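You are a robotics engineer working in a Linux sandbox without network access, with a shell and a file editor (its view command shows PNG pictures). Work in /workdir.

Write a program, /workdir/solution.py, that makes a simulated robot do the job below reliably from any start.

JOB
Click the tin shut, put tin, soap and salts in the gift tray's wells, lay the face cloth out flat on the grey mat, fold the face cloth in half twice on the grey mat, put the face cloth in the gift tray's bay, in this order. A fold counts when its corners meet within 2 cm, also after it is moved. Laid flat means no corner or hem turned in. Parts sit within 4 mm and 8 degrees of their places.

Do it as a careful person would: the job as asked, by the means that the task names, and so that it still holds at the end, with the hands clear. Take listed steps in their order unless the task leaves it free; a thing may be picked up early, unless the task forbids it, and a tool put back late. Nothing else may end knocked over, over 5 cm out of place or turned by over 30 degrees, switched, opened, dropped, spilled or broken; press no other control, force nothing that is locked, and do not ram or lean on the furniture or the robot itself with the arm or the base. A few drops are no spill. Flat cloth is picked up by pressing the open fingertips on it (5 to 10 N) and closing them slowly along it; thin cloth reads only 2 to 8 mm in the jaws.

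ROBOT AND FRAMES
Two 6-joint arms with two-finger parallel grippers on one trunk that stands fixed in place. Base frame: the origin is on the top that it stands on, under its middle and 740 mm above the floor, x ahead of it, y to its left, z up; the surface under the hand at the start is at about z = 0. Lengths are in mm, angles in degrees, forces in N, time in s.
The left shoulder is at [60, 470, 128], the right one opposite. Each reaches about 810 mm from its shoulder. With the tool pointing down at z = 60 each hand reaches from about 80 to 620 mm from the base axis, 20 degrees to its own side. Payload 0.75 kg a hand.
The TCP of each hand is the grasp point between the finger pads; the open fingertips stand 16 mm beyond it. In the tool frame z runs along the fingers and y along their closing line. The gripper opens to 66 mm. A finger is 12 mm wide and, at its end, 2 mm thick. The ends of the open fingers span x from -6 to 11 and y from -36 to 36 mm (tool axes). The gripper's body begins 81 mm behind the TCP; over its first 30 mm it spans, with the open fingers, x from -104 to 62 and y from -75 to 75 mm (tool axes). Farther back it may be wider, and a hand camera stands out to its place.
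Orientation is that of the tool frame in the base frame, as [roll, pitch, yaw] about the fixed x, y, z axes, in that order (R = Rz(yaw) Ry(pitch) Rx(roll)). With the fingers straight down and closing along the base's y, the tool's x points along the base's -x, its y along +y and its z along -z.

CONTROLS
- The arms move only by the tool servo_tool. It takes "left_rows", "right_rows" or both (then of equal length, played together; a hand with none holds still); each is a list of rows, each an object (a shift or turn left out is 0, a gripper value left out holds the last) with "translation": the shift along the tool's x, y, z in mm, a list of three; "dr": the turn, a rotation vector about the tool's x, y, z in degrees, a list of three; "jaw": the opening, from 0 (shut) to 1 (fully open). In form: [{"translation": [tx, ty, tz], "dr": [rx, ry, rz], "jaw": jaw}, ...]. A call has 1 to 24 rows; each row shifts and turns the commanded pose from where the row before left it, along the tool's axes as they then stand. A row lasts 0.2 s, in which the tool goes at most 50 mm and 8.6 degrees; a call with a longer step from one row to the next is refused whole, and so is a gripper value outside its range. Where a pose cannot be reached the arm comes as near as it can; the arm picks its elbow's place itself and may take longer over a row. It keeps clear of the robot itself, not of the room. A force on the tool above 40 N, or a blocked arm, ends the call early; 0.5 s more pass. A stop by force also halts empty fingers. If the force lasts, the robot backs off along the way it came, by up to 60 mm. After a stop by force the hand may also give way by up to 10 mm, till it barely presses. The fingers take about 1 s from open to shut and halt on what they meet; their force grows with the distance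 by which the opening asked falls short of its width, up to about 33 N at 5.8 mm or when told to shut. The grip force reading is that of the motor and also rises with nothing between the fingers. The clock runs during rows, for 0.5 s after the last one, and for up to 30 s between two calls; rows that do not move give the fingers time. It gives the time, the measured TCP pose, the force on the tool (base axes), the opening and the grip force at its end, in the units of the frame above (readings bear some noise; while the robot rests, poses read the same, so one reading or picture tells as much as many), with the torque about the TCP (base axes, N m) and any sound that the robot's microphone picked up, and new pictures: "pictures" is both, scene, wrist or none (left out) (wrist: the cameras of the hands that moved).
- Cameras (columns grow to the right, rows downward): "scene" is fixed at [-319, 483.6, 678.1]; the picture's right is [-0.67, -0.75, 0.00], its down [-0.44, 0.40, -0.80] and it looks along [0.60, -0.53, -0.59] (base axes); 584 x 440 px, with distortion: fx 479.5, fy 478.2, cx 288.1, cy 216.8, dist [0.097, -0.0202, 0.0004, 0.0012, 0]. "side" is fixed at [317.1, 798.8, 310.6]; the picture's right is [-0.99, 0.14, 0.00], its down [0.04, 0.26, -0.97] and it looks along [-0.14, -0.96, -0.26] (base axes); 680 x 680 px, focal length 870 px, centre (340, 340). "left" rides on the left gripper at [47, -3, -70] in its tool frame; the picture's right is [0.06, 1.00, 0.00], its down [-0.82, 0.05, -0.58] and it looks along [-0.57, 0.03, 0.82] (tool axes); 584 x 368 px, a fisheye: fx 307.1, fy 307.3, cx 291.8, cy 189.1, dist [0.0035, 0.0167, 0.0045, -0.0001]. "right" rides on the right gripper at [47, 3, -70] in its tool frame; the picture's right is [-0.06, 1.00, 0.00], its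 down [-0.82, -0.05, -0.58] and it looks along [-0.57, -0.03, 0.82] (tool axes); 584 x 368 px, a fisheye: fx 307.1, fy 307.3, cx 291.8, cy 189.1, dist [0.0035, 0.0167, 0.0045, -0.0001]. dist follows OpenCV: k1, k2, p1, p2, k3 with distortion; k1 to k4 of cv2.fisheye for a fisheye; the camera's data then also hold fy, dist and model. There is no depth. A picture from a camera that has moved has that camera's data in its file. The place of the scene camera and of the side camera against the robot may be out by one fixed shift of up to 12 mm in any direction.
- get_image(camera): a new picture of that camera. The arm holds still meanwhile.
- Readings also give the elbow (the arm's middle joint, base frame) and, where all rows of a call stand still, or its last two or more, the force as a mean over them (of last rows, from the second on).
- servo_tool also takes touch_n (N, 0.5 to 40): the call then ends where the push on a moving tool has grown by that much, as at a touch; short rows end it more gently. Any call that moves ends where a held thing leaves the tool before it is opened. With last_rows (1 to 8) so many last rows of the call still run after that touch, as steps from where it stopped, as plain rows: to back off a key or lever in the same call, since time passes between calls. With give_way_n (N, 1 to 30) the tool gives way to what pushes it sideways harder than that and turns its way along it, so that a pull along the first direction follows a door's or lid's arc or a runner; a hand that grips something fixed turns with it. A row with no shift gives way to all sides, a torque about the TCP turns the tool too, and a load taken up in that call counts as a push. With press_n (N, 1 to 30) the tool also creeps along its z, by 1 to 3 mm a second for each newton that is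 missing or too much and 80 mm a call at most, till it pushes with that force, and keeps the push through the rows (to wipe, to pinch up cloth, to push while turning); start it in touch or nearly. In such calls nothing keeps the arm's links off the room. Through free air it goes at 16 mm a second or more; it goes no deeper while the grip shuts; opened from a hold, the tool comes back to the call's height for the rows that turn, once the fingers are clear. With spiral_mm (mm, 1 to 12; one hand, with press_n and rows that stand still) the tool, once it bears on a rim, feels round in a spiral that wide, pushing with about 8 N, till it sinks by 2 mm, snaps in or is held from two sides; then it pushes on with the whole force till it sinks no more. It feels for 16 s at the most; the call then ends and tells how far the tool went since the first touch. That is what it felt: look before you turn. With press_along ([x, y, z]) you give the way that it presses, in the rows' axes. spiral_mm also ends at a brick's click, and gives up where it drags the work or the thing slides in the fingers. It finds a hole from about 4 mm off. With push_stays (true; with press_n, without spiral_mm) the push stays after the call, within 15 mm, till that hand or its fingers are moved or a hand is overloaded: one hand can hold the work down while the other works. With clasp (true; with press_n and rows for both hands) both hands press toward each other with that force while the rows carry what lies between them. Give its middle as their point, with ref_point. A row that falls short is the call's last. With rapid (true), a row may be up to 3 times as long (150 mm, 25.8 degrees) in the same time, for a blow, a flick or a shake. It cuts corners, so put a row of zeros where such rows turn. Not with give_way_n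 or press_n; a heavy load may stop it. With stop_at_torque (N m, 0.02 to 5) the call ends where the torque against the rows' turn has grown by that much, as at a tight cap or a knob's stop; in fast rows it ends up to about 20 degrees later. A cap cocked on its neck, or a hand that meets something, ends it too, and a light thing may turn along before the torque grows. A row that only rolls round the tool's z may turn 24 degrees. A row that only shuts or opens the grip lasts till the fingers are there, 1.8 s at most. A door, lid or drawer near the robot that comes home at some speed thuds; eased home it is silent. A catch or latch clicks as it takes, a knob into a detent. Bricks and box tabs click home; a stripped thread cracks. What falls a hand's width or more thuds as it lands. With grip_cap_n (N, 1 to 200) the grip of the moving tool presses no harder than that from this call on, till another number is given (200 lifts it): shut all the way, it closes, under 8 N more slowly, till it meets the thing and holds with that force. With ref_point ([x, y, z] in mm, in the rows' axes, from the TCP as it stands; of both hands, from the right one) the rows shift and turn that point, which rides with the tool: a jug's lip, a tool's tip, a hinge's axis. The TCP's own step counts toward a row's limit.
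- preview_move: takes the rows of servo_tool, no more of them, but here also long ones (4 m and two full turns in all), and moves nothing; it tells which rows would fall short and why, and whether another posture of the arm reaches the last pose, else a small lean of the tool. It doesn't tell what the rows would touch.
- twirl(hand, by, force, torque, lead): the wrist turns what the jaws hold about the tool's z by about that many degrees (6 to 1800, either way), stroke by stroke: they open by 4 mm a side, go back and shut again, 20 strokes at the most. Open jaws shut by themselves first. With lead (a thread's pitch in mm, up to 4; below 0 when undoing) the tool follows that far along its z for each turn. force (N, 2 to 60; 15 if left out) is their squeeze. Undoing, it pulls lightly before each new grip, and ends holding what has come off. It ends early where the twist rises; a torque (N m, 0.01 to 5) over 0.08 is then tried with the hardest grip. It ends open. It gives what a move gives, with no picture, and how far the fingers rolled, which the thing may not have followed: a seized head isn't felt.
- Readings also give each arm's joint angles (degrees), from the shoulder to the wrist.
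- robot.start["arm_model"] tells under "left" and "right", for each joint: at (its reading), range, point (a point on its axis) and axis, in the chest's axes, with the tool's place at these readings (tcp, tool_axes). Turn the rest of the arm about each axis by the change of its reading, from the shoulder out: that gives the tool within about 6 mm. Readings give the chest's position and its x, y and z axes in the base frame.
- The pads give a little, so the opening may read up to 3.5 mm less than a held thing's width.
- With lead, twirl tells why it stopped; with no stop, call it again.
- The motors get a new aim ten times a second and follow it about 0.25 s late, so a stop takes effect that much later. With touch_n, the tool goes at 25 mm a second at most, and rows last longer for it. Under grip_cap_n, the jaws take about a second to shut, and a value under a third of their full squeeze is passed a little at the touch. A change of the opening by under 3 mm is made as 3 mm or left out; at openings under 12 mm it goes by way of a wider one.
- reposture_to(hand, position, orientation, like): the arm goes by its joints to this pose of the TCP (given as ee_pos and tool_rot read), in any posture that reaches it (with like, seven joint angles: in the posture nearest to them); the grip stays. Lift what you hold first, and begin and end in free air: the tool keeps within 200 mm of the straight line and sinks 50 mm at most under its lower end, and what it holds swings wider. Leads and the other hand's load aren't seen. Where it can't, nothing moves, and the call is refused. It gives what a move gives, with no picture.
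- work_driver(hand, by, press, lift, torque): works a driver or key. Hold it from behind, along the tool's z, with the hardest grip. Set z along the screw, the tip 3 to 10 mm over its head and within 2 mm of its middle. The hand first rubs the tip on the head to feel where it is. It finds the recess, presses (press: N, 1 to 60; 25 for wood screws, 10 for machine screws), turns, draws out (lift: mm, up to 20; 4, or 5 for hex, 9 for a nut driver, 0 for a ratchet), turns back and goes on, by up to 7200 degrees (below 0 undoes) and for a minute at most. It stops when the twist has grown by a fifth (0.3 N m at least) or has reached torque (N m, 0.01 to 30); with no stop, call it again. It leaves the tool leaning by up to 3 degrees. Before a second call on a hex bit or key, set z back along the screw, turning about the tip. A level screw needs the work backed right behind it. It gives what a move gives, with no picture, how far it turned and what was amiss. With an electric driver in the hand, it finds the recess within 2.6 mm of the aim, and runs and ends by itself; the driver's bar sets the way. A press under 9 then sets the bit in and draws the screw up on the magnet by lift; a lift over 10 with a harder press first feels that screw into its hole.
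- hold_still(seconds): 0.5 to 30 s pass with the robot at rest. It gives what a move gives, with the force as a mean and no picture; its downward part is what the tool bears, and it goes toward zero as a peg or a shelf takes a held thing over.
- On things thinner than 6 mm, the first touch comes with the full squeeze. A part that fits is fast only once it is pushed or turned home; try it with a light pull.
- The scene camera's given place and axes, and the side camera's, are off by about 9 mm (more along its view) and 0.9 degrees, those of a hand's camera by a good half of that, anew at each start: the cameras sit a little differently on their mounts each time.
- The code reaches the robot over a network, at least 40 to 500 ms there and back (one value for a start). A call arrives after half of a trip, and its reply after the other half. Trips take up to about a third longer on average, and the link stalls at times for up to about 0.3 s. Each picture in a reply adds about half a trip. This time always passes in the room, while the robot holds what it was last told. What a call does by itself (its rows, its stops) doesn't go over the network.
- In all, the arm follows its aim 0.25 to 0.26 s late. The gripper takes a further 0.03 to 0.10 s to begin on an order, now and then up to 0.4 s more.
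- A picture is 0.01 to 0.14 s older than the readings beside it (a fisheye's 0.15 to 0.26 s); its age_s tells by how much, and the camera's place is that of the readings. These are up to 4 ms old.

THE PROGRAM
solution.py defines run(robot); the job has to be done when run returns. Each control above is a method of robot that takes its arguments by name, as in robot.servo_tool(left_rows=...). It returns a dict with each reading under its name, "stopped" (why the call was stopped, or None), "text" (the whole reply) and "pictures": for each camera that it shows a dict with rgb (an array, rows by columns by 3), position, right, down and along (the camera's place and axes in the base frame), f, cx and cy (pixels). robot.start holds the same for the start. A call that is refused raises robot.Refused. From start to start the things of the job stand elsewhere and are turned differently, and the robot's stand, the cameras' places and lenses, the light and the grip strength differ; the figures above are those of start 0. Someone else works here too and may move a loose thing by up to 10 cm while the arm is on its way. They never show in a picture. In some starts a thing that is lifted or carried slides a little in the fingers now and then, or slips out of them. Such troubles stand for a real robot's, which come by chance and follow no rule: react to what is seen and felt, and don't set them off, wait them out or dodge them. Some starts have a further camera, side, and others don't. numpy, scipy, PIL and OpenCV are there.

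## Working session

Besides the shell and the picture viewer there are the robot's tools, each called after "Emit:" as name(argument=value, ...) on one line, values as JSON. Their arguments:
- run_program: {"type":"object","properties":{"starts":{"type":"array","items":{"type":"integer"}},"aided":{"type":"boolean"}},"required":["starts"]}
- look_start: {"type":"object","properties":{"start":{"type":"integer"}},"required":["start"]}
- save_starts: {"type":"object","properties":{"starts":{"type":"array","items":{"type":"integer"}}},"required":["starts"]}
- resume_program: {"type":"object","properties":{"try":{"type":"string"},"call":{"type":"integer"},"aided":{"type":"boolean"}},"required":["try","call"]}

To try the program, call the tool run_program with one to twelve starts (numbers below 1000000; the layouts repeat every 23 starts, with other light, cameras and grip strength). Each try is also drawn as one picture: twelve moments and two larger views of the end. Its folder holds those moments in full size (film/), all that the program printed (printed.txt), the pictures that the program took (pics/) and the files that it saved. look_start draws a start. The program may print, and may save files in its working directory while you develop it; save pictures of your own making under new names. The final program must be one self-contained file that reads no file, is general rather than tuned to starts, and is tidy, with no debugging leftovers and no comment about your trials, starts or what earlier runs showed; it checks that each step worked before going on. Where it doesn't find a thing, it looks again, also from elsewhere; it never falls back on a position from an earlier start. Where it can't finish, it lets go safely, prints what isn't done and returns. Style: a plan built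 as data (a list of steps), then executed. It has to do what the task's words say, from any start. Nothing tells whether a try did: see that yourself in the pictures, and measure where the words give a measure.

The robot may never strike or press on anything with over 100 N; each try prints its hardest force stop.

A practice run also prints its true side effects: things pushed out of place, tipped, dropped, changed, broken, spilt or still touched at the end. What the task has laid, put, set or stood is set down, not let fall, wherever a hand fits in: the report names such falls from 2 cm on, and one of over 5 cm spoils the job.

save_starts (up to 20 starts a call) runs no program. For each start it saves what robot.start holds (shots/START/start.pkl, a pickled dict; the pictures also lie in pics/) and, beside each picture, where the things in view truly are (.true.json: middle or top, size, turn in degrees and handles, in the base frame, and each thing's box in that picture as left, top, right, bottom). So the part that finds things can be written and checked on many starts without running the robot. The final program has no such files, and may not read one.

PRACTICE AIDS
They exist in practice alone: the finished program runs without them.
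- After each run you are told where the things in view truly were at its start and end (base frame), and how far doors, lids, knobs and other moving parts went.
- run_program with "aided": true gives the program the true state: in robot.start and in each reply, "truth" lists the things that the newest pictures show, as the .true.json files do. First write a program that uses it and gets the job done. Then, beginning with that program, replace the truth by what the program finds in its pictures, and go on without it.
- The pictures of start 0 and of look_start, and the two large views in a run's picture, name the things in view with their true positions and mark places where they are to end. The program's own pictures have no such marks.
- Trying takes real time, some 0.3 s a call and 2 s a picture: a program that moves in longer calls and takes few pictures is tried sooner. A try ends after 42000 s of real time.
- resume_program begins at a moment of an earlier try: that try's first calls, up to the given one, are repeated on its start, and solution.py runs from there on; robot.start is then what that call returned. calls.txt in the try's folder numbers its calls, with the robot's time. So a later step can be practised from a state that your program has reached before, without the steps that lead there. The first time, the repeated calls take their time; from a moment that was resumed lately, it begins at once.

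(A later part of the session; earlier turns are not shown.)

```bash
cd /workdir && cat src/a_base.py src/b_rig.py
```

```text
import copy
import math

import cv2
import numpy as np
from scipy import ndimage
from scipy.optimize import least_squares
from scipy.spatial.transform import Rotation


class Trouble(Exception):
    """A step that could not be done."""


# ---------------------------------------------------------------- geometry

def turn(vector):
    """Rotation matrix of a rotation vector in degrees."""
    return cv2.Rodrigues(np.radians(np.asarray(vector, float)))[0]


def turn_of(matrix):
    return np.degrees(Rotation.from_matrix(matrix).as_rotvec())


def frame(position, rotation=None):
    matrix = np.eye(4)
    matrix[:3, 3] = position
    if rotation is not None:
        matrix[:3, :3] = rotation
    return matrix


def flat_frame(x, y, yaw, z=0.0):
    return frame([x, y, z], turn([0, 0, yaw]))


def nudge(step):
    """The frame of a shift and a rotation vector, six numbers."""
    return frame(step[:3], turn(step[3:]))


def inverse(matrix):
    return frame(-matrix[:3, :3].T @ matrix[:3, 3], matrix[:3, :3].T)


def carry(matrix, points):
    return np.asarray(points, float) @ matrix[:3, :3].T + matrix[:3, 3]


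def raised(points, z):
    points = np.asarray(points, float)[..., :2]
    return np.concatenate([points, np.full(points.shape[:-1] + (1,), float(z))], -1)


def norm(vector):
    return np.linalg.norm(vector, axis=-1)


def unit(vector):
    vector = np.asarray(vector, float)
    return vector / (norm(vector)[..., None] + 1e-12)


def bearing(vector):
    return math.degrees(math.atan2(vector[1], vector[0]))


def heading(angle):
    return np.array([math.cos(math.radians(angle)), math.sin(math.radians(angle))])


def across(vector):
    """The vector turned left by a right angle."""
    vector = np.asarray(vector, float)
    return np.stack([-vector[..., 1], vector[..., 0]], -1)


def wrap(angle, period=360.0):
    return (angle + period / 2) % period - period / 2


def distance_to_leg(point, start, end):
    way = end - start
    return norm(start + way * np.clip((point - start) @ way / (way @ way + 1e-9), 0, 1) - point)


def outside_box(points, centre, size):
    """How far points lie outside a box; below 0 inside it."""
    return (np.abs(points[..., :2] - np.asarray(centre)) - np.asarray(size) / 2).max(-1)


# ---------------------------------------------------------------- cameras

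class Camera:
    """A picture with its lens; `place` takes camera axes to the base frame."""

    def __init__(self, picture):
        axes = np.array([picture["right"], picture["down"], picture["along"]], float).T
        self.rgb = np.asarray(picture["rgb"])
        self.place = frame(picture["position"], Rotation.from_matrix(axes).as_matrix())
        self.focal = np.array([picture["f"], picture.get("fy", picture["f"])], float)
        self.centre = np.array([picture["cx"], picture["cy"]], float)
        self.dist = np.array(picture.get("dist", np.zeros(5)), float)
        self.fisheye = picture.get("model") == "fisheye"

    def _stretch(self, angle):
        k, square = self.dist, angle * angle
        return 1 + square * (k[0] + square * (k[1] + square * (k[2] + square * k[3])))

    def project(self, local):
        """Pixels of points given in camera axes."""
        if self.fisheye:
            radius = np.hypot(local[..., 0], local[..., 1]) + 1e-9
            angle = np.arctan2(radius, local[..., 2])
            flat = local[..., :2] * (angle * self._stretch(angle) / radius)[..., None]
        else:
            k, depth = self.dist, np.maximum(local[..., 2], 1e-3)
            x, y = local[..., 0] / depth, local[..., 1] / depth
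            square = np.minimum(x * x + y * y, 2.0)
            gain = 1 + square * (k[0] + square * (k[1] + square * k[4]))
            flat = np.stack([x * gain + 2 * k[2] * x * y + k[3] * (square + 2 * x * x),
                             y * gain + k[2] * (square + 2 * y * y) + 2 * k[3] * x * y], -1)
        return flat * self.focal + self.centre

    def pixels(self, points):
        return self.project(carry(inverse(self.place), points))

    def rays(self, pixels):
        """Unit rays of pixels, in camera axes."""
        pixels = np.asarray(pixels, float)
        flat = (pixels - self.centre) / self.focal
        if self.fisheye:
            radius = norm(flat) + 1e-9
            angle = radius
            for _ in range(8):
                angle = radius / self._stretch(angle)
            return np.concatenate([flat * (np.sin(angle) / radius)[..., None], np.cos(angle)[..., None]], -1)
        rays = raised(flat, 1)
        for _ in range(6):
            rays[..., :2] += (pixels - self.project(rays)) / self.focal
        return unit(rays)

    def on_plane(self, pixels, z):
        """Where the pixels' rays meet the level plane at height z."""
        rays = self.rays(pixels) @ self.place[:3, :3].T
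        return self.place[:3, 3] + rays * ((z - self.place[2, 3]) / np.minimum(rays[..., 2], -1e-3))[..., None]


# ---------------------------------------------------------------- arms

DOWN = np.diag([-1.0, 1.0, -1.0])
TIP = np.array([3.5, 0.0, 15.5])
FULL_GAP = 66.0
JOINTS = [0, 1, 3, 4, 5, 6]
JOINT_LAG = np.array([0.1, 0.52, 0.35, 0.07, 0.1, 0.06])


def stance(point, z, yaw, lean=(0.0, 0.0)):
    """A hand's pose: the point between the fingertips, the way its camera faces, and
    the level vector (degrees) by which the fingers point away from straight down."""
    return np.array([point[0], point[1], z, yaw, lean[0], lean[1]], float)


def tool_frame(pose):
    rotation = turn([pose[5], -pose[4], 0]) @ turn([0, 0, pose[3]]) @ DOWN
    return frame(pose[:3] - rotation @ TIP, rotation)


def shifted(pose, shift=(0.0, 0.0), up=0.0):
    return pose + np.array([shift[0], shift[1], up, 0, 0, 0])


class Arm:
    """One arm's kinematics, its readings and the joint offsets found by calibration."""

    def __init__(self, side, start):
        model = start["arm_model"][side]
        chest = frame(start["chest position"], np.array(start["chest axes"], float).T)
        self.side = side
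        self.zero = np.array(model["at"], float)[JOINTS]
        self.limits = np.array(model["range"], float)[JOINTS]
        self.points = carry(chest, np.array(model["point"])[JOINTS])
        self.axes = unit(np.array(model["axis"], float)[JOINTS]) @ chest[:3, :3].T
        self.home = chest @ frame(model["tcp"], Rotation.from_matrix(np.array(model["tool_axes"]).T).as_matrix())
        self.base = self.points[0, :2]
        self.span = norm(self.points[2] - self.points[1]) + norm(self.points[4] - self.points[2])
        self.hand_length = norm(self.home[:3, 3] - self.points[4])
        self.offsets = np.zeros(6)
        self.update(start)
        self.given_mount = inverse(self.read) @ Camera(start["pictures"][side]).place
        self.mount = self.given_mount
        self.goal = self.pose()
        self.aimed, self.drift = self.joints, np.zeros(6)

    def update(self, reply):
        side = self.side
        rotation = Rotation.from_euler("xyz", reply[side + "_tool_rot"], degrees=True).as_matrix()
        self.read = frame(reply[side + "_ee_pos"], rotation)
        self.joints = np.array(reply[side + "_joint angles"], float)[JOINTS]
        self.force = np.array(reply[side + "_ft_force"], float)
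        self.gap = float(reply[side + "_finger_gap"])
        self.grip = float(reply[side + "_grasp_force"])

    def chain(self, joints):
        """The tool's frame and each joint's axis and point at these joint angles."""
        moved, axes, points = np.eye(4), [], []
        for axis, point, angle in zip(self.axes, self.points, joints - self.zero):
            axes.append(moved[:3, :3] @ axis)
            points.append(carry(moved, point))
            rotation = turn(axis * angle)
            moved = moved @ frame(point - rotation @ point, rotation)
        return moved @ self.home, np.array(axes), np.array(points)

    def tool(self, joints):
        return self.chain(joints)[0]

    def solve(self, target, joints):
        """Joint angles for a tool frame, starting from `joints`, and the miss in mm."""
        for _ in range(40):
            now, axes, points = self.chain(joints)
            miss = np.r_[target[:3, 3] - now[:3, 3], 200 * np.radians(turn_of(target[:3, :3] @ now[:3, :3].T))]
            if norm(miss) < 0.02:
                break
            slope = np.r_[np.cross(axes, now[:3, 3] - points).T, 200 * axes.T]
            step = np.degrees(np.linalg.solve(slope.T @ slope + 25 * np.eye(6), slope.T @ miss))
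            joints = np.clip(joints + step * min(1.0, 20 / np.abs(step).max()), *self.limits.T)
        return joints, norm(miss)

    def correction(self, joints, offsets=None):
        """Takes a frame on the hand from where it is read to where it truly is."""
        offsets = self.offsets if offsets is None else offsets
        return self.tool(joints + offsets) @ inverse(self.tool(joints))

    def true_tool(self):
        return self.correction(self.joints) @ self.read

    def outward(self, point):
        """Bearing of a point from the arm's base."""
        return bearing(np.asarray(point[:2]) - self.base)

    def facing(self, point, yaw, period=360.0):
        """The equivalent of `yaw` that turns the wrist least at that point."""
        ahead = self.outward(point)
        return ahead + wrap(yaw - ahead, period)

    def pose(self):
        tool = self.true_tool()
        fingers = tool[:3, 2]
        lean = unit(fingers[:2]) * math.degrees(math.atan2(norm(fingers[:2]), -fingers[2]))
        upright = turn([lean[1], -lean[0], 0]).T @ tool[:3, :3]
        tip = carry(tool, TIP)
        return stance(tip, tip[2], self.facing(tip, bearing(-upright[:, 0])), lean)

    def posture(self, pose):
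        """Joint angles for a pose, elbow up and wrist unflipped, and the miss in mm."""
        joints = self.zero.copy()
        swing = self.outward(pose) - self.outward(self.home[:3, 3])
        joints[0] += swing * self.axes[0, 2]
        joints[5] += (pose[3] - swing - bearing(-self.home[:3, 0])) * self.axes[5, 2]
        return self.solve(tool_frame(pose), np.clip(joints, *self.limits.T))

    def reaches(self, pose):
        """Whether the pose is within reach, with room at the joints' ends."""
        wrist = carry(tool_frame(pose), [0, 0, -self.hand_length])
        if norm(wrist - self.points[1]) > self.span - 12 or abs(pose[3] - self.outward(pose)) > 175:
            return False
        joints, miss = self.posture(pose)
        room = np.minimum(joints - self.limits[:, 0], self.limits[:, 1] - joints)
        return bool(miss < 0.5 and room.min() > 6 and joints[4] > 12)


# ---------------------------------------------------------------- motion

class Rig:
    """Both arms, moved along paths of true poses."""

    def __init__(self, robot):
        self.robot = robot
        self.left, self.right = Arm("left", robot.start), Arm("right", robot.start)
        self.reply = robot.start
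        self.snaps = 0

    def call(self, name, **arguments):
        self.reply = getattr(self.robot, name)(**arguments)
        for arm in (self.left, self.right):
            arm.update(self.reply)
        self.snaps += any("snap" in line or "click" in line
                          for line in self.reply["text"].splitlines() if line.startswith("heard"))
        return self.reply

    def move(self, paths, speed=160.0, rest=1, jaw=None, **options):
        """Play `paths` (arm: list of poses, of equal length) together; True if not stopped."""
        tracks = {arm: [] for arm in paths}
        last = {arm: arm.goal for arm in paths}
        for poses in zip(*paths.values()):
            steps = [pose - last[arm] for arm, pose in zip(paths, poses)]
            count = max(1, *(math.ceil(max(norm(step[:3]) / (0.2 * speed), norm(step[3:]) / 7.0) - 1e-6)
                             for step in steps))
            for arm, step in zip(paths, steps):
                tracks[arm] += [last[arm] + step * (k + 1) / count for k in range(count)]
                last[arm] = tracks[arm][-1]
        return self.play({arm: track + track[-1:] * rest for arm, track in tracks.items()}, jaw, **options)

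    def go(self, arm, *poses, **options):
        return self.move({arm: poses}, **options)

    def lower(self, arm, pose, heights, **options):
        """Come down on a pose by steps; each step mends what the joints' friction left of the last."""
        return all(self.go(arm, shifted(pose, up=height), speed=60, **options) for height in heights)

    def stay(self, arms, count=1, jaw=None, **options):
        """Rows that stand still: to work the jaws, to press, or for a picture."""
        return self.play({arm: [None] * count for arm in arms}, jaw, **options)

    def play(self, tracks, jaw=None, pictures=None, **options):
        length = len(next(iter(tracks.values())))
        for first in range(0, length, 24):
            arguments = dict(options)
            if pictures and first + 24 >= length:
                arguments["pictures"] = pictures
            for arm, track in tracks.items():
                gaps = jaw.get(arm) if isinstance(jaw, dict) else jaw
                gaps = list(gaps) if np.ndim(gaps) else [gaps]
                gaps = (gaps + gaps[-1:] * length)[first:first + 24]
                arguments[arm.side + "_rows"] = self.rows(arm, track[first:first + 24], gaps)
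            reply = self.call("servo_tool", **arguments)
            stopped = reply["stopped"] or ("out of reach" in reply["text"]
                                           and any(norm((arm.pose() - arm.goal)[:3]) > 15 for arm in tracks))
            if stopped or "press_n" in options:
                for arm in tracks:
                    arm.goal = arm.pose()
            if stopped:
                return False
        return True

    @staticmethod
    def rows(arm, track, gaps):
        """Rows that take the arm through true poses (None stands still), leading each joint by its lag."""
        joints, _ = arm.solve(arm.read, arm.joints)
        joints = joints - 0.4 * np.clip(joints - arm.aimed, -0.2, 0.2)
        rows, command = [], arm.tool(joints + arm.drift * JOINT_LAG)
        for pose, gap in zip(track, gaps):
            shift = spin = np.zeros(3)
            if pose is not None:
                wanted = arm.solve(tool_frame(pose), joints + arm.offsets)[0] - arm.offsets
                arm.drift = np.clip(arm.drift + (wanted - joints) / 0.12, -1, 1)
                joints, arm.aimed, arm.goal = wanted, wanted, pose
                step = inverse(command) @ arm.tool(joints + arm.drift * JOINT_LAG)
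                shift, spin = (part * min(1.0, most / (norm(part) + 1e-9))
                               for part, most in ((step[:3, 3], 49.5), (turn_of(step[:3, :3]), 8.5)))
                command = command @ nudge(np.r_[shift, spin])
            rows.append({"translation": shift.tolist(), "dr": spin.tolist()})
            if gap is not None:
                rows[-1]["jaw"] = float(np.clip(gap / FULL_GAP, 0, 1))
        return rows
```

```bash
cd /workdir && cat src/d_world.py src/e_cloth_view.py
```

```text
# ---------------------------------------------------------------- looking and calibrating

HAND_POINTS = np.array([[x, y, z] for x, y, z in (
    (3, -36, 12), (3, 36, 12), (3, -50, -45), (3, 50, -45), (25, -75, -85), (25, 75, -85), (-25, -75, -85),
    (-25, 75, -85), (62, 0, -85), (-104, -25, -95), (-104, 25, -95), (-104, 0, -140), (0, 0, -140), (0, 0, -200))])


def room_for_hand(pose, bases):
    """How far a hand at this pose stays from the mast and the arms' bases."""
    points = carry(tool_frame(pose), HAND_POINTS)
    mast = norm(points[:, :2] + np.outer(np.maximum(points[:, 2] - 80, 0), [0.3, 0]))
    room = (mast - np.where(points[:, 2] < 95, 50, 25)).min()
    for base in bases:
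        room = min(room, (norm(points[:, :2] - base) - np.where(points[:, 2] < 25, 112, 90)).min())
    return room


class Sighting:
    """A shape seen by a hand's camera, with the arm's readings at that moment."""

    def __init__(self, arm, thing, fit, play):
        self.arm, self.thing, self.local = arm, thing, fit.local
        self.joints, self.read = arm.joints, arm.read
        spread = 0.36 * np.linalg.inv(fit.information + np.diag([1e-3] * 3 + [1e-2] * 3))
        spread += np.diag(np.repeat(play, 3) ** 2)
        self.whiten = np.linalg.cholesky(np.linalg.inv(spread)).T


class World:
    """Where tray and mat are, and the arms' calibration against them."""

    def __init__(self, rig):
        self.rig = rig
        self.arms = (rig.left, rig.right)
        self.places = {}
        self.sightings = []

    @property
    def tray(self):
        return self.places[TRAY]

    @property
    def mat(self):
        return self.places[MAT]

    def can_stand(self, arm, pose, room=15):
        return room_for_hand(pose, [other.base for other in self.arms]) > room and arm.reaches(pose)

    def headroom(self, pose):
        """How far the hand's body stays above the tray and the filled wells."""
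        points = carry(inverse(self.tray) @ tool_frame(pose), HAND_POINTS[2:])
        tops = np.where(outside_box(points, (0, 0), TRAY_SIZE) < 12, TRAY_TOP, 0.0)
        tops[outside_box(points, (0, TIN_WELL[1]), (186, 60)) < 18] = 68
        return (points[:, 2] - tops).min()

    def rest_pose(self, arm):
        """Out of the other arm's way, high over the table."""
        point = arm.base + [210, -0.1 * arm.base[1]]
        return stance(point, 220, arm.outward(point))

    def park(self, arm, **options):
        rest = self.rest_pose(arm)
        if norm(arm.goal[:3] - rest[:3]) > 5 and not self.travel(arm, rest, **options):
            free = stance(arm.goal[:2] + [60, 0], arm.goal[2] + 80, arm.goal[3])
            if not (self.rig.go(arm, free, speed=80) and self.travel(arm, rest, **options)):
                raise Trouble("the " + arm.side + " arm is held up")

    def within_reach(self, arm, pose):
        """The pose, drawn at its height toward the arm's rest as far as it must be."""
        way = (self.rest_pose(arm) - pose) * [1, 1, 0, 1, 1, 1]
        return next((pose + way * share for share in np.arange(0, 1, 0.04) if arm.reaches(pose + way * share)), pose)

    def travel(self, arm, pose, height=110, speed=220, **options):
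        """Go to a pose by way of a safe height."""
        path = []
        if norm(pose[:2] - arm.goal[:2]) > 30:
            first, last = (shifted(end, up=max(height - end[2], 0)) for end in (arm.goal, pose))
            count = math.ceil(max(norm((last - first)[:3]) / 88, norm((last - first)[3:]) / 21))
            shares = np.linspace(0, 1, count + 1)[int(arm.goal[2] >= height):count + int(pose[2] < height)]
            path = [self.within_reach(arm, first + (last - first) * share) for share in shares]
        return self.rig.go(arm, *path, pose, speed=speed, **options)

    def vantage(self, arm, target, distance, twist, tilt, aim):
        """A pose near the wished one whose camera sees `target` at the angle `aim` from the fingers' line."""
        wishes = sorted(((abs(more) / 30 + abs(lean) / 8 + (1 - near) * 14, more, lean, near)
                         for more in range(-150, 151, 30) for lean in (-16, -8, 0, 8, 16, 32, 48)
                         for near in (1.0, 0.9, 0.8)))
        for _, more, lean, near in wishes:
            yaw = arm.outward(target) + twist + more
            pose = stance((0, 0), 0, yaw, heading(yaw) * (tilt + lean))
            tool = tool_frame(pose)
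            sight = tool[:3, :3] @ turn([0, -aim, 0])[:, 2]
            pose[:3] += raised(target, 0) - sight * distance * near - carry(tool, arm.mount[:3, 3])
            if pose[2] > 100 and abs(tilt + lean) < 40 and self.can_stand(arm, pose, 40):
                return pose
        return None

    def camera(self, arm):
        """The arm's newest picture, placed by the calibration."""
        if arm.side not in self.rig.reply["pictures"]:
            self.rig.stay([arm], 2, pictures="wrist")
        camera = Camera(self.rig.reply["pictures"][arm.side])
        camera.place = arm.true_tool() @ arm.mount
        return camera

    def look(self, arm, target, distance, twist, tilt, aim=30):
        """A picture of the target by that arm's camera, or None if it cannot get there."""
        pose = self.vantage(arm, target, distance, twist, tilt, aim)
        if pose is None:
            return None
        other = self.arms[arm is self.arms[0]]
        if norm(other.goal[:2] - pose[:2]) < 330:
            self.park(other)
        self.travel(arm, pose, rest=2, jaw=FULL_GAP, pictures="wrist")
        return self.camera(arm)

    def clear_for(self, thing, camera):
        """The pixels in which nothing known hides the thing's edges."""
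        clear = clear_mask(camera.rgb) & ~ndimage.binary_dilation(cloth_mask(camera.rgb), iterations=4)
        if thing is MAT and TRAY in self.places:
            clear &= ~box_mask(camera, self.tray, TRAY_SIZE, TRAY_TOP, 15)
        return clear

    def level(self, place):
        return flat_frame(place[0, 3], place[1, 3], bearing(place[:, 0]))

    def discover(self, arm, thing, spots, part):
        """Search the table for a thing, from one spot after another."""
        for spot, twist in spots:
            for _ in range(2):
                camera = self.look(arm, spot, 430, twist, -28)
                if camera is None:
                    break
                fit = thing.find(camera, self.clear_for(thing, camera))
                if thing.trusts(fit, part):
                    self.places[thing] = self.level(camera.place @ fit.local)
                    self.note(arm, thing, fit)
                    return True
                if not thing.trusts(fit, 0.2):
                    break
                spot = (camera.place @ fit.local)[:2, 3]
        return False

    def note(self, arm, thing, fit):
        self.sightings.append(Sighting(arm, thing, fit, (0.1, 0.05) if thing is None else (0.7, 0.15)))
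        self.adjust()

    def sight(self, arm, thing, camera):
        """Add the picture's view of a thing that is already known to the calibration."""
        clear = self.clear_for(thing, camera)
        fit = max((thing.fit(camera, self.places[thing], reach, clear) for reach in (8, 24)),
                  key=lambda fit: fit.agreed)
        if thing.trusts(fit, 0.25) and norm((camera.place @ fit.local - self.places[thing])[:3, 3]) < 45:
            self.note(arm, thing, fit)
            return True
        return False

    def follow_tray(self, camera, hidden=False, search=False):
        """Update the tray's place from a picture; False if the picture does not bear it out."""
        clear = clear_mask(camera.rgb) & ~ndimage.binary_dilation(cloth_mask(camera.rgb) | hidden, iterations=4)
        fits = [TRAY.fit(camera, self.tray, reach, clear, True) for reach in (8, 24)]
        if search and max(fit.share for fit in fits) < 0.5:
            fits += [TRAY.fit(camera, place, 12, clear, True) for place in TRAY.search(camera, clear)]
        for fit in sorted(fits, key=lambda fit: -fit.agreed * fit.share):
            place = self.level(camera.place @ fit.local)
            share, agreed = (0.3, 25) if norm((place - self.tray)[:2, 3]) < 8 else (0.5, 70)
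            print("   tray", fit.agreed, "%.2f" % fit.share, (inverse(self.tray) @ place)[:2, 3])  # DEBUG
            if fit.share > share and fit.agreed > agreed:
                self.places[TRAY] = place
                return True
        return False

    def sight_fingers(self, arm, camera):
        """Tie the camera to the fingertips that it sees."""
        fit = finger_edges(arm.gap).fit(camera, camera.place @ inverse(arm.mount), 8, np.ones(camera.rgb.shape[:2]))
        if fit.share > 0.8:
            self.note(arm, None, fit)

    def adjust(self):
        """Fit joint offsets, camera mounts and the things' places to all sightings."""
        things = list(self.places)
        priors = np.tile([1.0, 0.7, 0.7, 2.5, 2.5, 2.5, 5, 5, 5, 0.5, 0.5, 0.5], 2)

        def unpack(values):
            arms = {arm: (part[:6], arm.given_mount @ nudge(part[6:]))
                    for arm, part in zip(self.arms, values[:24].reshape(2, 12))}
            places = {thing: self.places[thing] @ flat_frame(*part)
                      for thing, part in zip(things, values[24:].reshape(-1, 3))}
            return arms, places

        def misses(values):
            arms, places = unpack(values)
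            rows = [values[:24] / priors]
            for seen in self.sightings:
                offsets, mount = arms[seen.arm]
                expected = inverse(mount)
                if seen.thing is not None:
                    expected = expected @ inverse(seen.arm.correction(seen.joints, offsets) @ seen.read)
                    expected = expected @ places[seen.thing]
                miss = expected @ inverse(seen.local)
                rows.append(seen.whiten @ np.r_[miss[:3, 3], turn_of(miss[:3, :3])])
            return np.concatenate(rows)

        mounts = [inverse(arm.given_mount) @ arm.mount for arm in self.arms]
        values = [np.r_[arm.offsets, mount[:3, 3], turn_of(mount[:3, :3])] for arm, mount in zip(self.arms, mounts)]
        solved = least_squares(misses, np.concatenate(values + [np.zeros(3 * len(things))]),
                               loss="soft_l1", f_scale=2.0, max_nfev=12, ftol=1e-3)
        arms, self.places = unpack(solved.x)
        for arm, (offsets, mount) in arms.items():
            before = arm.pose()
            arm.offsets, arm.mount = offsets, mount
            arm.goal = arm.goal + arm.pose() - before
        print("   adjust", len(self.sightings), "chi %.2f" % np.abs(solved.fun).mean(), np.abs(solved.fun).max().round(1), solved.x[:24], self.tray[:2, 3])  # DEBUG

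    def survey(self):
        """Find tray and mat, and calibrate each arm on several views of them."""
        left, right = self.arms
        self.rig.move({arm: [self.rest_pose(arm)] for arm in self.arms}, speed=220, jaw=FULL_GAP)
        if not self.discover(left, TRAY, [((260, 170), 90), ((260, 20), 150), ((200, 280), -150), ((400, 170), 150),
                                          ((150, 120), 150)], 0.45):
            raise Trouble("the gift tray was not found")
        for distance, twist, tilt in ((350, 150, -25), (260, 60, -5), (240, -30, 0), (330, -130, -15)):
            camera = self.look(left, self.tray[:2, 3], distance, twist, tilt)
            if camera is not None and self.sight(left, TRAY, camera) and tilt >= -5:
                camera.place = left.true_tool() @ left.mount
                self.sight_fingers(left, camera)
        if not self.discover(right, MAT, [((190, -170), -150), ((190, -170), 150), ((300, -250), -150),
                                          ((250, -50), -150), ((250, -350), 150)], 0.5):
            raise Trouble("the grey mat was not found")
        between = (self.tray[:2, 3] + self.mat[:2, 3]) / 2
        for arm, target, distance, twist, tilt in (
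                (right, self.mat[:2, 3], 370, -60, -20), (right, between, 350, 0, 10),
                (right, self.mat[:2, 3], 400, 60, -20), (right, self.mat[:2, 3], 310, 150, -5),
                (left, between, 380, -150, -35), (left, self.mat[:2, 3], 370, 0, 12)):
            camera = self.look(arm, target, distance, twist, tilt)
            for thing in (MAT, TRAY) if camera is not None else ():
                self.sight(arm, thing, camera)
                camera.place = arm.true_tool() @ arm.mount
            if camera is not None and arm is right and tilt >= -5:
                self.sight_fingers(arm, camera)


# ---------------------------------------------------------------- the cloth in pictures

CLOTH_SIDE, CLOTH_HEIGHT = 280.0, 3.0


def fit_line(points):
    """A point on the best line, its direction (first point to last) and the points' scatter."""
    middle = points.mean(0)
    _, spread, axes = np.linalg.svd(points - middle, full_matrices=False)
    return middle, axes[0] * np.sign(axes[0] @ (points[-1] - points[0])), spread[1] / math.sqrt(len(points))


def meeting(point_a, way_a, point_b, way_b):
    return point_a + way_a * ((point_b - point_a) @ across(way_b)) / (way_a @ across(way_b) + 1e-9)


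class Corner:
    """A corner of the cloth's outline; `flaw` is small for a true corner that lies flat."""

    def __init__(self, point, inward, angle, flaw):
        self.point, self.inward, self.angle, self.flaw = point, inward, angle, flaw

    def inside(self, depth):
        return self.point + depth * heading(self.inward)


def outside_polygon(points, polygon):
    """How far each point lies outside a polygon; below 0 inside it."""
    polygon = np.asarray(polygon, np.float32)
    return np.array([-cv2.pointPolygonTest(polygon, (float(x), float(y)), True) for x, y in points])


class Sheet:
    """The four-sided figure that fits an outline. Its corners: far right, far left, near left, near right."""

    def __init__(self, outline):
        corners = cv2.boxPoints(cv2.minAreaRect(outline.astype(np.float32))).astype(float)
        corners = np.array(sorted(corners, key=lambda corner: (bearing(corner - corners.mean(0)) + 90) % 360))
        for reach in (16, 6, 4):
            lines = [self.edge(outline, a, b, reach) for a, b in zip(corners, np.roll(corners, -1, 0))]
            corners = np.array([meeting(*lines[k - 1], *lines[k]) for k in range(4)])
        self.corners, self.middle = corners, corners.mean(0)
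        self.sides = norm(np.roll(corners, -1, 0) - corners)
        self.ahead = unit(corners[0] + corners[1] - corners[2] - corners[3])
        self.size = np.array([self.sides[1::2].mean(), self.sides[::2].mean()])
        self.misfit = max(np.abs(outside_polygon(outline, corners)).max(), outside_polygon(corners, outline).max() - 2)

    @staticmethod
    def edge(outline, start, end, reach):
        way = unit(end - start)
        share = (outline - start) @ way / norm(end - start)
        near = (np.abs((outline - start) @ across(way)) < reach) & (np.abs(share - 0.5) < 0.44)
        return fit_line(outline[near][np.argsort(share[near])])[:2] if near.sum() > 12 else (start, way)

    def corner(self, index):
        return Corner(self.corners[index], bearing(self.middle - self.corners[index]), 90.0, 0.0)


class ClothView:
    """The cloth's outline on the table, anticlockwise in steps of 2 mm, from one picture."""

    STEP = 2.0

    def __init__(self, camera, z=CLOTH_HEIGHT):
        self.camera = camera
        self.outline, self.open = np.zeros((0, 2)), np.zeros(0, bool)
        labels, count = ndimage.label(cloth_mask(camera.rgb))
        patches = []
        for label in np.flatnonzero(np.bincount(labels.ravel())[1:] > 300) + 1:
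            middle = camera.on_plane(np.argwhere(labels == label).mean(0)[::-1], z)
            if -120 < middle[0] < 620 and abs(middle[1]) < 750:
                patches.append(labels == label)
        self.mask = ndimage.binary_fill_holes(max(patches, key=np.sum)) if patches else None
        if patches:
            self.trace(z)

    def trace(self, z):
        fine = cv2.resize(cv2.GaussianBlur(self.mask.astype(np.float32), (0, 0), 0.6), None, fx=3, fy=3)
        contours, _ = cv2.findContours((fine > 0.5).astype(np.uint8), cv2.RETR_EXTERNAL, cv2.CHAIN_APPROX_NONE)
        pixels = ndimage.gaussian_filter1d((max(contours, key=len)[:, 0] - 1) / 3, 2, axis=0, mode="wrap")
        points = self.camera.on_plane(pixels, z)[:, :2]
        free = sample(clear_mask(self.camera.rgb, 3).astype(np.uint8), pixels, 0) > 0
        if cv2.contourArea(points.astype(np.float32), True) < 0:
            points, free = points[::-1], free[::-1]
        along = np.r_[0, np.cumsum(np.minimum(norm(np.diff(points, axis=0)), 10))]
        marks = np.arange(0, along[-1], self.STEP)
        self.outline = np.stack([np.interp(marks, along, values) for values in points.T], -1)
        self.open = np.interp(marks, along, free) > 0.99

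    @property
    def whole(self):
        return len(self.open) > 0 and self.open.mean() > 0.99

    @property
    def area(self):
        return cv2.contourArea(self.outline.astype(np.float32)) if len(self.outline) else 0.0

    @property
    def middle(self):
        moments = cv2.moments(self.outline.astype(np.float32))
        return np.array([moments["m10"], moments["m01"]]) / moments["m00"]

    def front(self, way, depth):
        """The point `depth` inside the outline, straight that way from its middle."""
        ray = self.middle + np.outer(np.arange(0, 260, 2.0), way)
        return ray[max(np.flatnonzero(outside_polygon(ray, self.outline) < -depth), default=0)]

    def full_square(self):
        """The corners of the square that the cloth would cover if it lay open."""
        best = (-1.0, None)
        for angle in range(90):
            axes = np.array([heading(angle), heading(angle + 90)])
            local = self.outline @ axes.T
            ends = np.array([np.percentile(local, 2, 0) + CLOTH_SIDE / 2, np.percentile(local, 98, 0) - CLOTH_SIDE / 2])
            for x, y in np.ndindex(2, 2):
                centre = np.array([ends[x, 0], ends[y, 1]])
                score = np.exp(-(outside_box(local, centre, (CLOTH_SIDE, CLOTH_SIDE)) / 4) ** 2).sum()
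                if score > best[0]:
                    best = (score, box_corners(centre, (CLOTH_SIDE, CLOTH_SIDE)) @ axes)
        return best[1]

    def corners(self, leg=34):
        """The outline's sharp corners, the best first."""
        count, far, near = len(self.outline), round(leg / self.STEP), 3
        if count < 4 * far:
            return []
        before, after = (unit(np.roll(self.outline, shift, 0) - self.outline) for shift in (7, -7))
        bend = np.where((across(after) * before).sum(1) > 0, (before * after).sum(1), -1)
        found = []
        for index in np.flatnonzero((bend > -0.62) & (bend == ndimage.maximum_filter1d(bend, 13, mode="wrap"))):
            legs = [(index + way * np.arange(near, far + 1)) % count for way in (-1, 1)]
            if not self.open[(index + np.arange(-10, 11)) % count].all():
                continue
            legs = [leg[np.logical_and.accumulate(self.open[leg])] for leg in legs]
            (point_a, way_a, scatter_a), (point_b, way_b, scatter_b) = (fit_line(self.outline[leg]) for leg in legs)
            point = meeting(point_a, way_a, point_b, way_b)
            angle = math.degrees(math.acos(np.clip(way_a @ way_b, -1, 1)))
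            flaw = abs(angle - 90) / 10 + scatter_a + scatter_b + norm(self.outline - point).min() / 2
            found.append(Corner(point, bearing(way_a + way_b), angle, flaw))
        return sorted(found, key=lambda corner: corner.flaw)
```

```bash
cd /workdir && cat src/h_hands.py src/i_folder.py dev/e12.py dev/tell.py dev/logwrap.py
```

```text
# ---------------------------------------------------------------- cloth moves

class Hands:
    """The ways of looking at, sliding, pinching and laying cloth."""

    VIEWS = ((470, 150, -20), (520, -150, -20), (520, 90, -20), (540, -90, -20), (540, 0, -20))

    def __init__(self, world):
        self.world, self.rig = world, world.rig
        self.left, self.right = world.arms

    def glance(self, arm, point, distance, twist, tilt, height):
        """The cloth in two pictures from one pose, the fingers open and shut, each filling in the other."""
        self.world.park(self.left if arm is self.right else self.right)
        camera = self.world.look(arm, point, distance, twist, tilt, 25)
        if camera is None:
            return None
        self.rig.stay([arm], 6, jaw=0, pictures="wrist")
        shut = self.world.camera(arm)
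        darker = cv2.GaussianBlur(brightness(camera.rgb) - brightness(shut.rgb), (0, 0), 1.5) > 30
        hidden = ndimage.binary_dilation(ndimage.binary_opening(darker, iterations=2), iterations=4)
        shut.rgb = np.where(hidden[..., None], camera.rgb, shut.rgb)
        return ClothView(shut, height)

    def view(self, arm, point, height=CLOTH_HEIGHT, scale=1.0):
        """The most complete view that can be had of the cloth near a point; None if it does not show."""
        best = None
        for distance, twist, tilt in self.VIEWS:
            view = self.glance(arm, point, distance * scale, twist, tilt, height)
            if view is None or view.area < 3000:
                if best is None and view is not None:
                    return None
                continue
            print("   view", view.middle, "area %.2f" % (view.area / CLOTH_SIDE ** 2), "open %.2f" % view.open.mean())  # DEBUG
            best = view if best is None or view.open.mean() > best.open.mean() else best
            if view.whole:
                break
            point = view.middle
        return best

    def fits(self, arm, pose):
        return self.world.headroom(pose) > 6 and self.world.can_stand(arm, pose, 20)

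    def leaned(self, arm, pose, axis=None, most=45):
        """The pose with the least added lean that suits the arm, along `axis` if given; None if there is none."""
        ways = [heading(arm.outward(pose) + more) for more in (0, 45, -45, 90, -90, 135, -135, 180)]
        for lean in range(0, most + 1, 3):
            for way in (ways if axis is None else [axis, -axis])[:None if lean else 1]:
                candidate = pose + np.r_[0, 0, 0, 0, way * lean]
                if self.fits(arm, candidate):
                    return candidate
        return None

    def reach(self, arm, pose, axis=None):
        found = self.leaned(arm, pose, axis)
        if found is None:
            print("! unreachable", arm.side, pose)  # DEBUG
            raise Trouble("the face cloth is out of the " + arm.side + " hand's reach")
        return found

    def come_down(self, poses, gap, height):
        """Bring the fingertips from above to `height` over their poses."""
        if len(poses) == 1:
            self.world.park(self.left if self.right in poses else self.right)
        return all(self.world.travel(arm, self.reach(arm, shifted(pose, up=60)), jaw=gap, rest=0)
                   for arm, pose in sorted(poses.items(), key=lambda item: item[0] is self.left)) and all(
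            self.rig.move({arm: [shifted(pose, up=up)] for arm, pose in poses.items()}, speed=70, rest=0)
            for up in (height + 8, height))

    def rise(self, arms, jaw=None):
        self.rig.move({arm: [self.leaned(arm, shifted(arm.goal, up=50)) if self.fits(arm, arm.goal)
                             else shifted(arm.goal, up=50)] for arm in arms}, speed=120, rest=0, jaw=jaw)

    def slide(self, strokes, force=4.0, height=9):
        """Press shut fingertips on the cloth and draw it along; `strokes` gives each arm's line of points."""
        paths = {}
        for arm, points in strokes.items():
            side = 1 if arm is self.right else -1
            paths[arm] = np.array([self.reach(arm, stance(point, 0, 90 * side, (-6, 8 * side)) if len(strokes) > 1
                                              else stance(point, 0, arm.outward(np.mean(points, 0))))
                                   for point in points])
        if self.come_down({arm: path[0] for arm, path in paths.items()}, 0, height):
            run = np.r_[0, np.cumsum(np.max([norm(np.diff(path[:, :2], axis=0)) for path in paths.values()], 0) + 1)]
            marks = np.r_[np.linspace(0, run[-1], int(np.clip(run[-1] / 18, 3, 16)) + 1)[1:], run[-1]]
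            self.rig.play({arm: [None] * 7 + [shifted(np.array([np.interp(mark, run, values) for values in path.T]),
                                                      up=height) for mark in marks]
                           for arm, path in paths.items()}, press_n=force)
        self.rise(strokes)

    def pinch(self, grips, height=8.0, force=6.0, gap=64.0):
        """Press the open fingertips on the cloth and close them along it; True if every hand holds some."""
        if self.come_down(grips, gap, height):
            self.rig.stay(grips, 11, jaw=[gap] * 7 + [gap * 2 / 3, gap / 3, 0], press_n=force)
        print("!  gaps", [arm.gap for arm in grips])  # DEBUG
        return self.holds(grips)

    def holds(self, arms):
        return all(2.5 < arm.gap < 40 for arm in arms)

    @staticmethod
    def laying(end, way, run, lean, length=140):
        """The poses by which hanging cloth is drawn out along `way`; the fingers point back at the end."""
        shares = np.array([-0.05, 0.0, 0.2, 0.4, 0.6, 0.8, 1.0])
        heights = np.array([157, 132, 90, 54, 24, 2, 0]) * length / 140 + end[2]
        return [np.r_[end[:2] + way * run * (share - 1), height, end[3], end[4:] - way * lean * np.clip(share / 0.8, 0, 1)]
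                for share, height in zip(shares, heights)]

    def carry(self, paths, speed):
        return self.rig.move(paths, speed=speed) and self.holds(paths)

    def let_go(self, arms, gap):
        """Open the jaws and draw the fingers back along their own line."""
        self.rig.stay(arms, 3, jaw=gap)
        backs = {arm: arm.goal - np.r_[45 * tool_frame(arm.goal)[:3, 2], 0, 0, 0] for arm in arms}
        self.rig.move({arm: [back, shifted(back, up=45)] for arm, back in backs.items()}, speed=90, rest=0)


# ---------------------------------------------------------------- laying out, folding and packing the cloth

class Folder:
    """The steps with the face cloth."""

    FIRST_BIAS, FIRST_RUN, FIRST_LEAN = 0.0, 170, 40
    SECOND_BIAS, SECOND_RUN, SECOND_LEAN = (0.0, 0.0), 220, 35

    def __init__(self, world, packer):
        self.world, self.packer, self.hands = world, packer, Hands(world)
        self.left, self.right = world.arms
        self.tray_home = self.goal = self.view = None

    # ------------------------------------------------------------ room on the mat

    def tray_edge(self):
        """How far to the right the tray reaches."""
        return carry(self.world.tray, raised(box_corners((0, 0), TRAY_SIZE), 0))[:, 1].min()

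    def make_room(self):
        """Choose the cloth's place on the mat, and slide the tray off it if need be."""
        mat, slack = self.world.mat[:2, 3], (np.array(MAT_SIZE) - CLOTH_SIDE) / 2 - 10
        self.goal = np.array([mat[0] + slack[0], np.clip(-195, mat[1] - slack[1], mat[1] + slack[1])])
        lack = self.goal[1] + CLOTH_SIDE / 2 + 15 - self.tray_edge()
        if lack > 0:
            self.tray_home = self.world.tray[:2, 3] if self.tray_home is None else self.tray_home
            self.packer.slide_tray(self.world.tray[:2, 3] + [0, lack + 25])

    def put_tray_back(self):
        if self.tray_home is not None:
            self.packer.slide_tray(self.tray_home)

    # ------------------------------------------------------------ seeing

    def find(self, point=None, height=CLOTH_HEIGHT, scale=1.0):
        """Look at the cloth where it is expected, else all over the table."""
        spots = [(self.right, self.goal + offset) for offset in ([80, -280], [0, 0], [220, -100], [120, -450])]
        spots += [(self.left, self.world.tray[:2, 3]), (self.left, np.array([400.0, 150.0]))]
        for arm, spot in ([] if point is None else [(self.right, point)]) + spots:
            self.view = self.hands.view(arm, spot, height, scale)
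            if self.view is not None:
                return self.view
            scale = 1.0
        raise Trouble("the face cloth could not be found")

    def lies_flat(self):
        sheet = Sheet(self.view.outline)
        print("!  sheet %.2f" % (self.view.area / CLOTH_SIDE ** 2), sheet.sides.round(), "%.1f" % sheet.misfit, self.view.whole, tell(self))  # DEBUG
        return self.view.whole and sheet.misfit < 13 and np.abs(sheet.sides - CLOTH_SIDE).max() < 12

    def goal_corners(self, inset=0.0):
        return np.roll(box_corners(self.goal, np.full(2, CLOTH_SIDE - 2 * inset)), -1, 0)

    def lies_in_place(self):
        sheet = Sheet(self.view.outline)
        return norm(sheet.corners - self.goal_corners()).max() < 35 and outside_box(
            carry(inverse(self.world.mat), raised(sheet.corners, 0)), (0, 0), MAT_SIZE).max() < 4

    # ------------------------------------------------------------ laying out

    def draw_out(self):
        """Draw the heap by its best corner to the far left of the mat."""
        end = self.goal + [200, 115]
        corners = [corner for corner in self.view.corners() if corner.flaw < 6]
        print("   corners", [(c.point.round(), round(c.inward), round(float(c.flaw), 1)) for c in corners])  # DEBUG
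        if corners:
            start = min(corners, key=lambda corner: corner.flaw + norm(corner.point - end) / 40).inside(22)
        else:
            start = self.view.front(unit(end - self.view.middle), 18)
        self.hands.slide({self.right: (start, end)})
        self.find(end + unit(start - end) * 150)

    def near_hem(self):
        """Two neighbouring corners, left and right, by which both hands can draw the cloth to its place."""
        corners = [corner for corner in self.view.corners() if corner.flaw < 6]
        print("   corners", [(c.point.round(), round(c.inward), round(float(c.flaw), 1)) for c in corners])  # DEBUG
        pairs = [(a, b) for a in corners for b in corners
                 if 200 < norm(a.point - b.point) < 295 and abs(wrap(bearing(a.point - b.point) - 90)) < 60
                 and (self.view.middle - a.point) @ across(b.point - a.point) > 0
                 and self.hands.leaned(self.left, stance(a.inside(24), 0, -90), most=30) is not None]
        return min(pairs, key=lambda pair: pair[0].flaw + pair[1].flaw, default=None)

    def spread(self, hem):
        """Draw the hem taut and square to the mat, then toward the robot."""
        starts, ends = [corner.inside(24) for corner in hem], self.goal_corners(17)[2:] + [[0, 10], [0, -5]]
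        x = max(min(start[0] for start in starts) - 10, ends[0][0])
        self.hands.slide({arm: (start, np.array([x, end[1]]), end)
                          for arm, start, end in zip((self.left, self.right), starts, ends)})
        self.find(self.goal)

    def free_run(self, start, way, most):
        """How far a fingertip can draw the cloth that way before it nears the tray, the robot or the wall."""
        for length in range(0, int(most), 10):
            point = start + way * (length + 10)
            if (point[0] > 530 and way[0] > 0 or point[0] < 110 and way[0] < 0
                    or point[1] > self.goal[1] + 115 and way[1] > 0 or point[1] < -580 and way[1] < 0
                    or not 175 < norm(point - self.right.base) < 660):
                return length
        return most

    def draw(self, way, length):
        start = self.view.front(way, 18)
        shift = way * self.free_run(start, way, length)
        print("!  draw", start.round(), shift.round())  # DEBUG
        self.hands.slide({self.right: (start, start + shift)})
        self.find(self.view.middle + shift)

    def unroll(self):
        """Draw the cloth away from what is turned under, which rolls out behind it."""
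        square = self.view.full_square()
        rim = np.vstack([line_edge(a, b, 10)[:, :2] for a, b in zip(square, np.roll(square, -1, 0))] + [square])
        lack = np.maximum(outside_polygon(rim, self.view.outline), 0.1)
        way = -unit(lack ** 2 @ (rim - square.mean(0)))
        length = 2 * lack.max() + 90
        short = length - self.free_run(self.view.front(way, 18), way, length)
        if short > 30:
            self.draw(-way, short)
        self.draw(way, length)

    def lay_flat(self):
        self.find()
        self.draw_out()
        self.smooth()

    def smooth(self):
        spread = False
        for _ in range(8):
            flat, hem = self.lies_flat(), self.near_hem()
            if flat and self.lies_in_place():
                return
            if flat:
                sheet = Sheet(self.view.outline)
                shift = self.goal - sheet.middle
                if hem and (norm(shift) < 50 or unit(shift)[0] < -0.6):
                    self.spread((sheet.corner(2), sheet.corner(3)))
                else:
                    shift += [110, -15]
                    self.draw(unit(shift), norm(shift))
            elif hem and not spread:
                self.spread(hem)
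                spread = True
            else:
                self.unroll()
        raise Trouble("the face cloth would not lie flat")

    # ------------------------------------------------------------ folding

    def fold_once(self):
        """Lift the cloth's middle line by its ends and lay it over, so that the halves lie on each other."""
        hands, sheet = self.hands, Sheet(self.view.outline)
        way, side = sheet.ahead, across(sheet.ahead)
        grips, paths = {}, {}
        for arm, ends, inward in ((self.left, [1, 2], -side), (self.right, [0, 3], side)):
            point = sheet.corners[ends].mean(0) + way * self.FIRST_BIAS + inward * 16
            pose = stance(point, 0, bearing(inward), inward * 8)
            grips[arm] = hands.reach(arm, pose, inward)
            path = hands.laying(shifted(pose, way * 55, 18), way, self.FIRST_RUN, self.FIRST_LEAN)
            paths[arm] = [hands.reach(arm, step, inward) for step in [shifted(pose, up=35), shifted(pose, -way * 25, 110)] + path]
        done = hands.pinch(grips) and hands.carry(paths, 100)
        hands.let_go(grips, 22)
        self.find(sheet.middle, 8.0, 0.85)
        strip = Sheet(self.view.outline)
        print("!  strip", strip.sides.round(), "%.1f" % strip.misfit, tell(self))  # DEBUG
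        if not done or strip.misfit > 12 or strip.size[0] > 160 or not 265 < strip.size[1] < 297:
            raise Trouble("the first fold's corners do not meet")

STARTS=[3,4,7,9,11,12,13,18,2,16,10,0]
def run(robot):
    s,rig,W,L,R=quick(robot); v=STARTS.index(s) if s in STARTS else 7
    P=Packer(W); F=Folder(W,P); H=F.hands
    rig.move({arm:[W.rest_pose(arm)] for arm in W.arms},speed=220,jaw=FULL_GAP)
    F.FIRST_LEAN=[40,52][v%2]
    def square(point,way):
        F.find(point,14.,0.7); sq=Sheet(F.view.outline); print('! sq',sq.sides.round(),'%.1f'%sq.misfit); return sq
    try:
        F.make_room(); F.lay_flat()
        try: F.fold_once()
        except Trouble as e: print('! trouble',e)
        strip=Sheet(F.view.outline); way=-across(strip.ahead)
        if v>=6:
            for k in range(2):
                pts={arm:strip.middle-strip.ahead*45+across(strip.ahead)*sg*100 for arm,sg in((L,1),(R,-1))}
                H.slide({arm:(p,p+strip.ahead*14) for arm,p in pts.items()},force=[1.0,3.0][k],height=15); print('! S%d'%k,tell(F))
                if v>=9: break
            F.find(strip.middle,8.,0.85); strip=Sheet(F.view.outline)
        off=[22,38,52][v%3]; lean=[60,45][v//3%2]
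        pose=stance(strip.middle+strip.ahead*off,0,R.facing(strip.middle,bearing(strip.ahead),180))
        print('! v lean1',F.FIRST_LEAN,'off',off,'lean',lean)
        if H.pinch({R:H.reach(R,pose,strip.ahead)},height=15):
            length=[140,150,165][v%3]
            path=[H.leaned(R,p,strip.ahead,20) for p in H.laying(shifted(pose,way*50,25),way,200,lean,length)]
            if any(p is None for p in path): print('! no path',[p is None for p in path]); path=[p for p in path if p is not None]
            if not H.carry({R:[shifted(R.goal,up=40),shifted(pose,-way*40,120)]+path[:1]},100): print('! lost')
            print('! hang',tell(F,way))
            if not H.carry({R:path[1:]},100): print('! lost')
            print('! lay',tell(F,way))
        last=R.goal.copy(); H.let_go([R],30); print('! free',tell(F,way))
        sq=square(last[:2]-way*60,way)
        def gather(g,keep=False):
            c=sq.corners[2]; d=unit(sq.corners[0]-c); p=H.reach(R,stance(c+d*24,0,R.facing(c,bearing(d),180)),d)
            H.come_down({R:p},66,5)
            rig.stay([R],11,jaw=[66]*7+[(66*2+g)/3,(66+2*g)/3,g],press_n=2.0,pictures='wrist'); print('! G%d'%g,R.gap,tell(F,way))
            if keep: return p,d
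            rig.stay([R],3,jaw=66); H.rise([R]); print('! open',tell(F,way))
        for op in [['G34','G20','C'],['P','U','G28','C'],['M','P','G28','C']][(v//3+v)%3]:
            if op[0]=='G': gather(int(op[1:]))
            elif op=='C':
                p,d=gather(0,True); g=R.goal.copy()
                if not H.carry({R:[H.reach(R,shifted(g,d*a,z-g[2]),d) for a,z in((3,40),(25,110),(70,180),(110,245))]},90): print('! lost')
                print('! Chang',tell(F,way))
                path=[H.leaned(R,q,d,25) for q in H.laying(shifted(p,up=16),-d,230,0,200)]
                if not H.carry({R:[q for q in path if q is not None]},90): print('! lost')
                print('! Claid',tell(F,way)); rig.stay([R],4,jaw=66); H.rise([R]); print('! Cfree',tell(F,way))
            elif op=='P':
                p=(sq.corners[0]+sq.corners[3])/2-way*25+sq.ahead*10
                H.slide({R:(p,p+way*10)},force=3.0,height=30); print('! P',tell(F,way))
            elif op=='U':
                p=sq.middle-sq.ahead*30
                H.slide({R:(p,p+way*14)},force=1.0,height=28); print('! U',tell(F,way))
            elif op=='M':
                edge=(sq.corners[0]+sq.corners[3])/2; g=H.reach(R,stance(edge-way*16,0,R.facing(edge,bearing(way),180)),way)
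                H.pinch({R:g},height=24); g=R.goal.copy()
                if not H.carry({R:[H.reach(R,shifted(g,-way*a,z-g[2]),way) for a,z in ((5,55),(30,120),(100,185))]},90): print('! lost')
                path=[H.leaned(R,q,way,20) for q in H.laying(shifted(g,up=24-g[2]),way,150,20)]
                if not H.carry({R:[q for q in path if q is not None]},90): print('! lost')
                rig.stay([R],4,jaw=[20,36,50,60]); H.rise([R]); print('! M',tell(F,way))
            if op[0]!='G': sq=square(sq.middle,way)
        # recovery
        c=sq.corners[2]; d=unit(sq.corners[0]-c)
        for k,f in enumerate((1.0,1.0)):
            g=H.reach(R,stance(c+d*[42,60][k],0,R.facing(c,bearing(d),180)),d)
            H.pinch({R:g},height=26,force=f,gap=[56,50][k])
            if 2.5<R.gap<7.5 or k: break
            rig.stay([R],4,jaw=60); H.rise([R])
        g=R.goal.copy(); end=F.goal+[170,115]; start=np.array([330,end[1]-470]); dd=unit(end-start)
        yaw=R.facing(start,g[3]+wrap(bearing(-dd)-bearing(d)))
        up=[W.within_reach(R,shifted(g,d*a,z-g[2])) for a,z in((5,60),(30,200),(40,400))]
        H.carry({R:up},120); print('! Rhang',tell(F))
        path=[W.within_reach(R,q) for q in H.laying(stance(end,14,yaw),dd,450,0,365)]
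        H.carry({R:path},130); rig.stay([R],4,jaw=60); H.rise([R]); print('! Rlaid',tell(F))
        F.find(end-dd*170); F.smooth(); print('! recovered')
    except Trouble as e: print('! trouble',e)
ECHO=0

def corners_now(rig,cam='side'):
    r=rig.robot
    o=r.get_image(camera=cam if cam in r.start['pictures'] else 'scene'); t=truth(o,'face cloth')
    if t is None: t=truth(r.get_image(camera='scene'),'face cloth')
    return t
def tell(F,way=None):
    t=corners_now(F.world.rig)
    if t is None: return 'unseen'
    C=np.array(t['own_corners']); print('   cloth',C.astype(int).tolist(),t['lies_open'],t['top_z'])
    D=norm(C[:,None,:2]-C[None,:,:2]); o=t['lies_open']
    if D.max()<120:
        a=np.array([0,1.]) if way is None else way; Q=(C[:,:2]-C[:,:2].mean(0))@np.array([a,-across(a)]).T
        return '<4:%.0f al%s ac%s z%s top%.0f>'%(D.max(),Q[:,0].round().astype(int),Q[:,1].round().astype(int),C[:,2].astype(int),t['top_z'])
    if max(D[1,2],D[0,3])<60: return '<2: %s %s>'%((C[2]-C[1]).astype(int),(C[3]-C[0]).astype(int))
    return '<%.2f %s>'%(o,norm(C-np.roll(C,-1,0)).round().astype(int))


import pickle as _pickle, time as _time
np.set_printoptions(suppress=True, linewidth=200, precision=1)
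class _Log:
    def __init__(s, robot):
        s._r = robot; s.start = robot.start; s.Refused = robot.Refused; s.n = 0
        s.f = open('log.pkl', 'wb'); s.t0 = _time.time(); s.note(dict(name='start', kw={}, out=robot.start))
    def note(s, rec):
        _pickle.dump(rec, s.f); s.f.flush()
    def __getattr__(s, name):
        def call(**kw):
            out = getattr(s._r, name)(**kw); s.n += 1; s._last = out
            s.note(dict(name=name, kw=kw, out=out, wall=_time.time() - s.t0))
            if name != 'preview_move' and 'time_s' in out:
                line = '#%d t%.1f w%.0f' % (s.n, out['time_s'], _time.time() - s.t0)
                for h in ('left', 'right'):
                    if h + '_rows' in kw:
                        line += ' %s %s F%s g%.1f/%.0f' % (h[0].upper(), np.array(out[h + '_ee_pos']), np.array(out[h + '_ft_force']).round(0), out[h + '_finger_gap'], out[h + '_grasp_force'])
                extra = [l for l in out['text'].split('\n') if l and not l.startswith(('time_s', 'left_', 'right_', 'chest', 'left joints', 'right joints'))]
                print(line, list(out.get('pictures') or {}) or '', ' | '.join(extra)[:260], flush=True)
            else:
                print('#%d' % s.n, name, kw.get('camera', ''), flush=True)
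            return out
        return call
def truth(reply, name):
    return next((t for t in reply.get('truth', []) if t['name'] == name), None)
_run = run
def run(robot):
    import sys, traceback
    real = sys.stdout; sys.stdout = open('trace.txt', 'w', buffering=1); log = _Log(robot)
    try:
        return _run(log)
    except BaseException:
        traceback.print_exc(file=sys.stdout); raise
    finally:
        sys.stdout.close(); sys.stdout = real
        print('wall %.0f s' % (_time.time() - log.t0), '|', ' / '.join(l.strip() for l in open('trace.txt') if l.startswith('!'))[:int(globals().get("ECHO",1500))])
```

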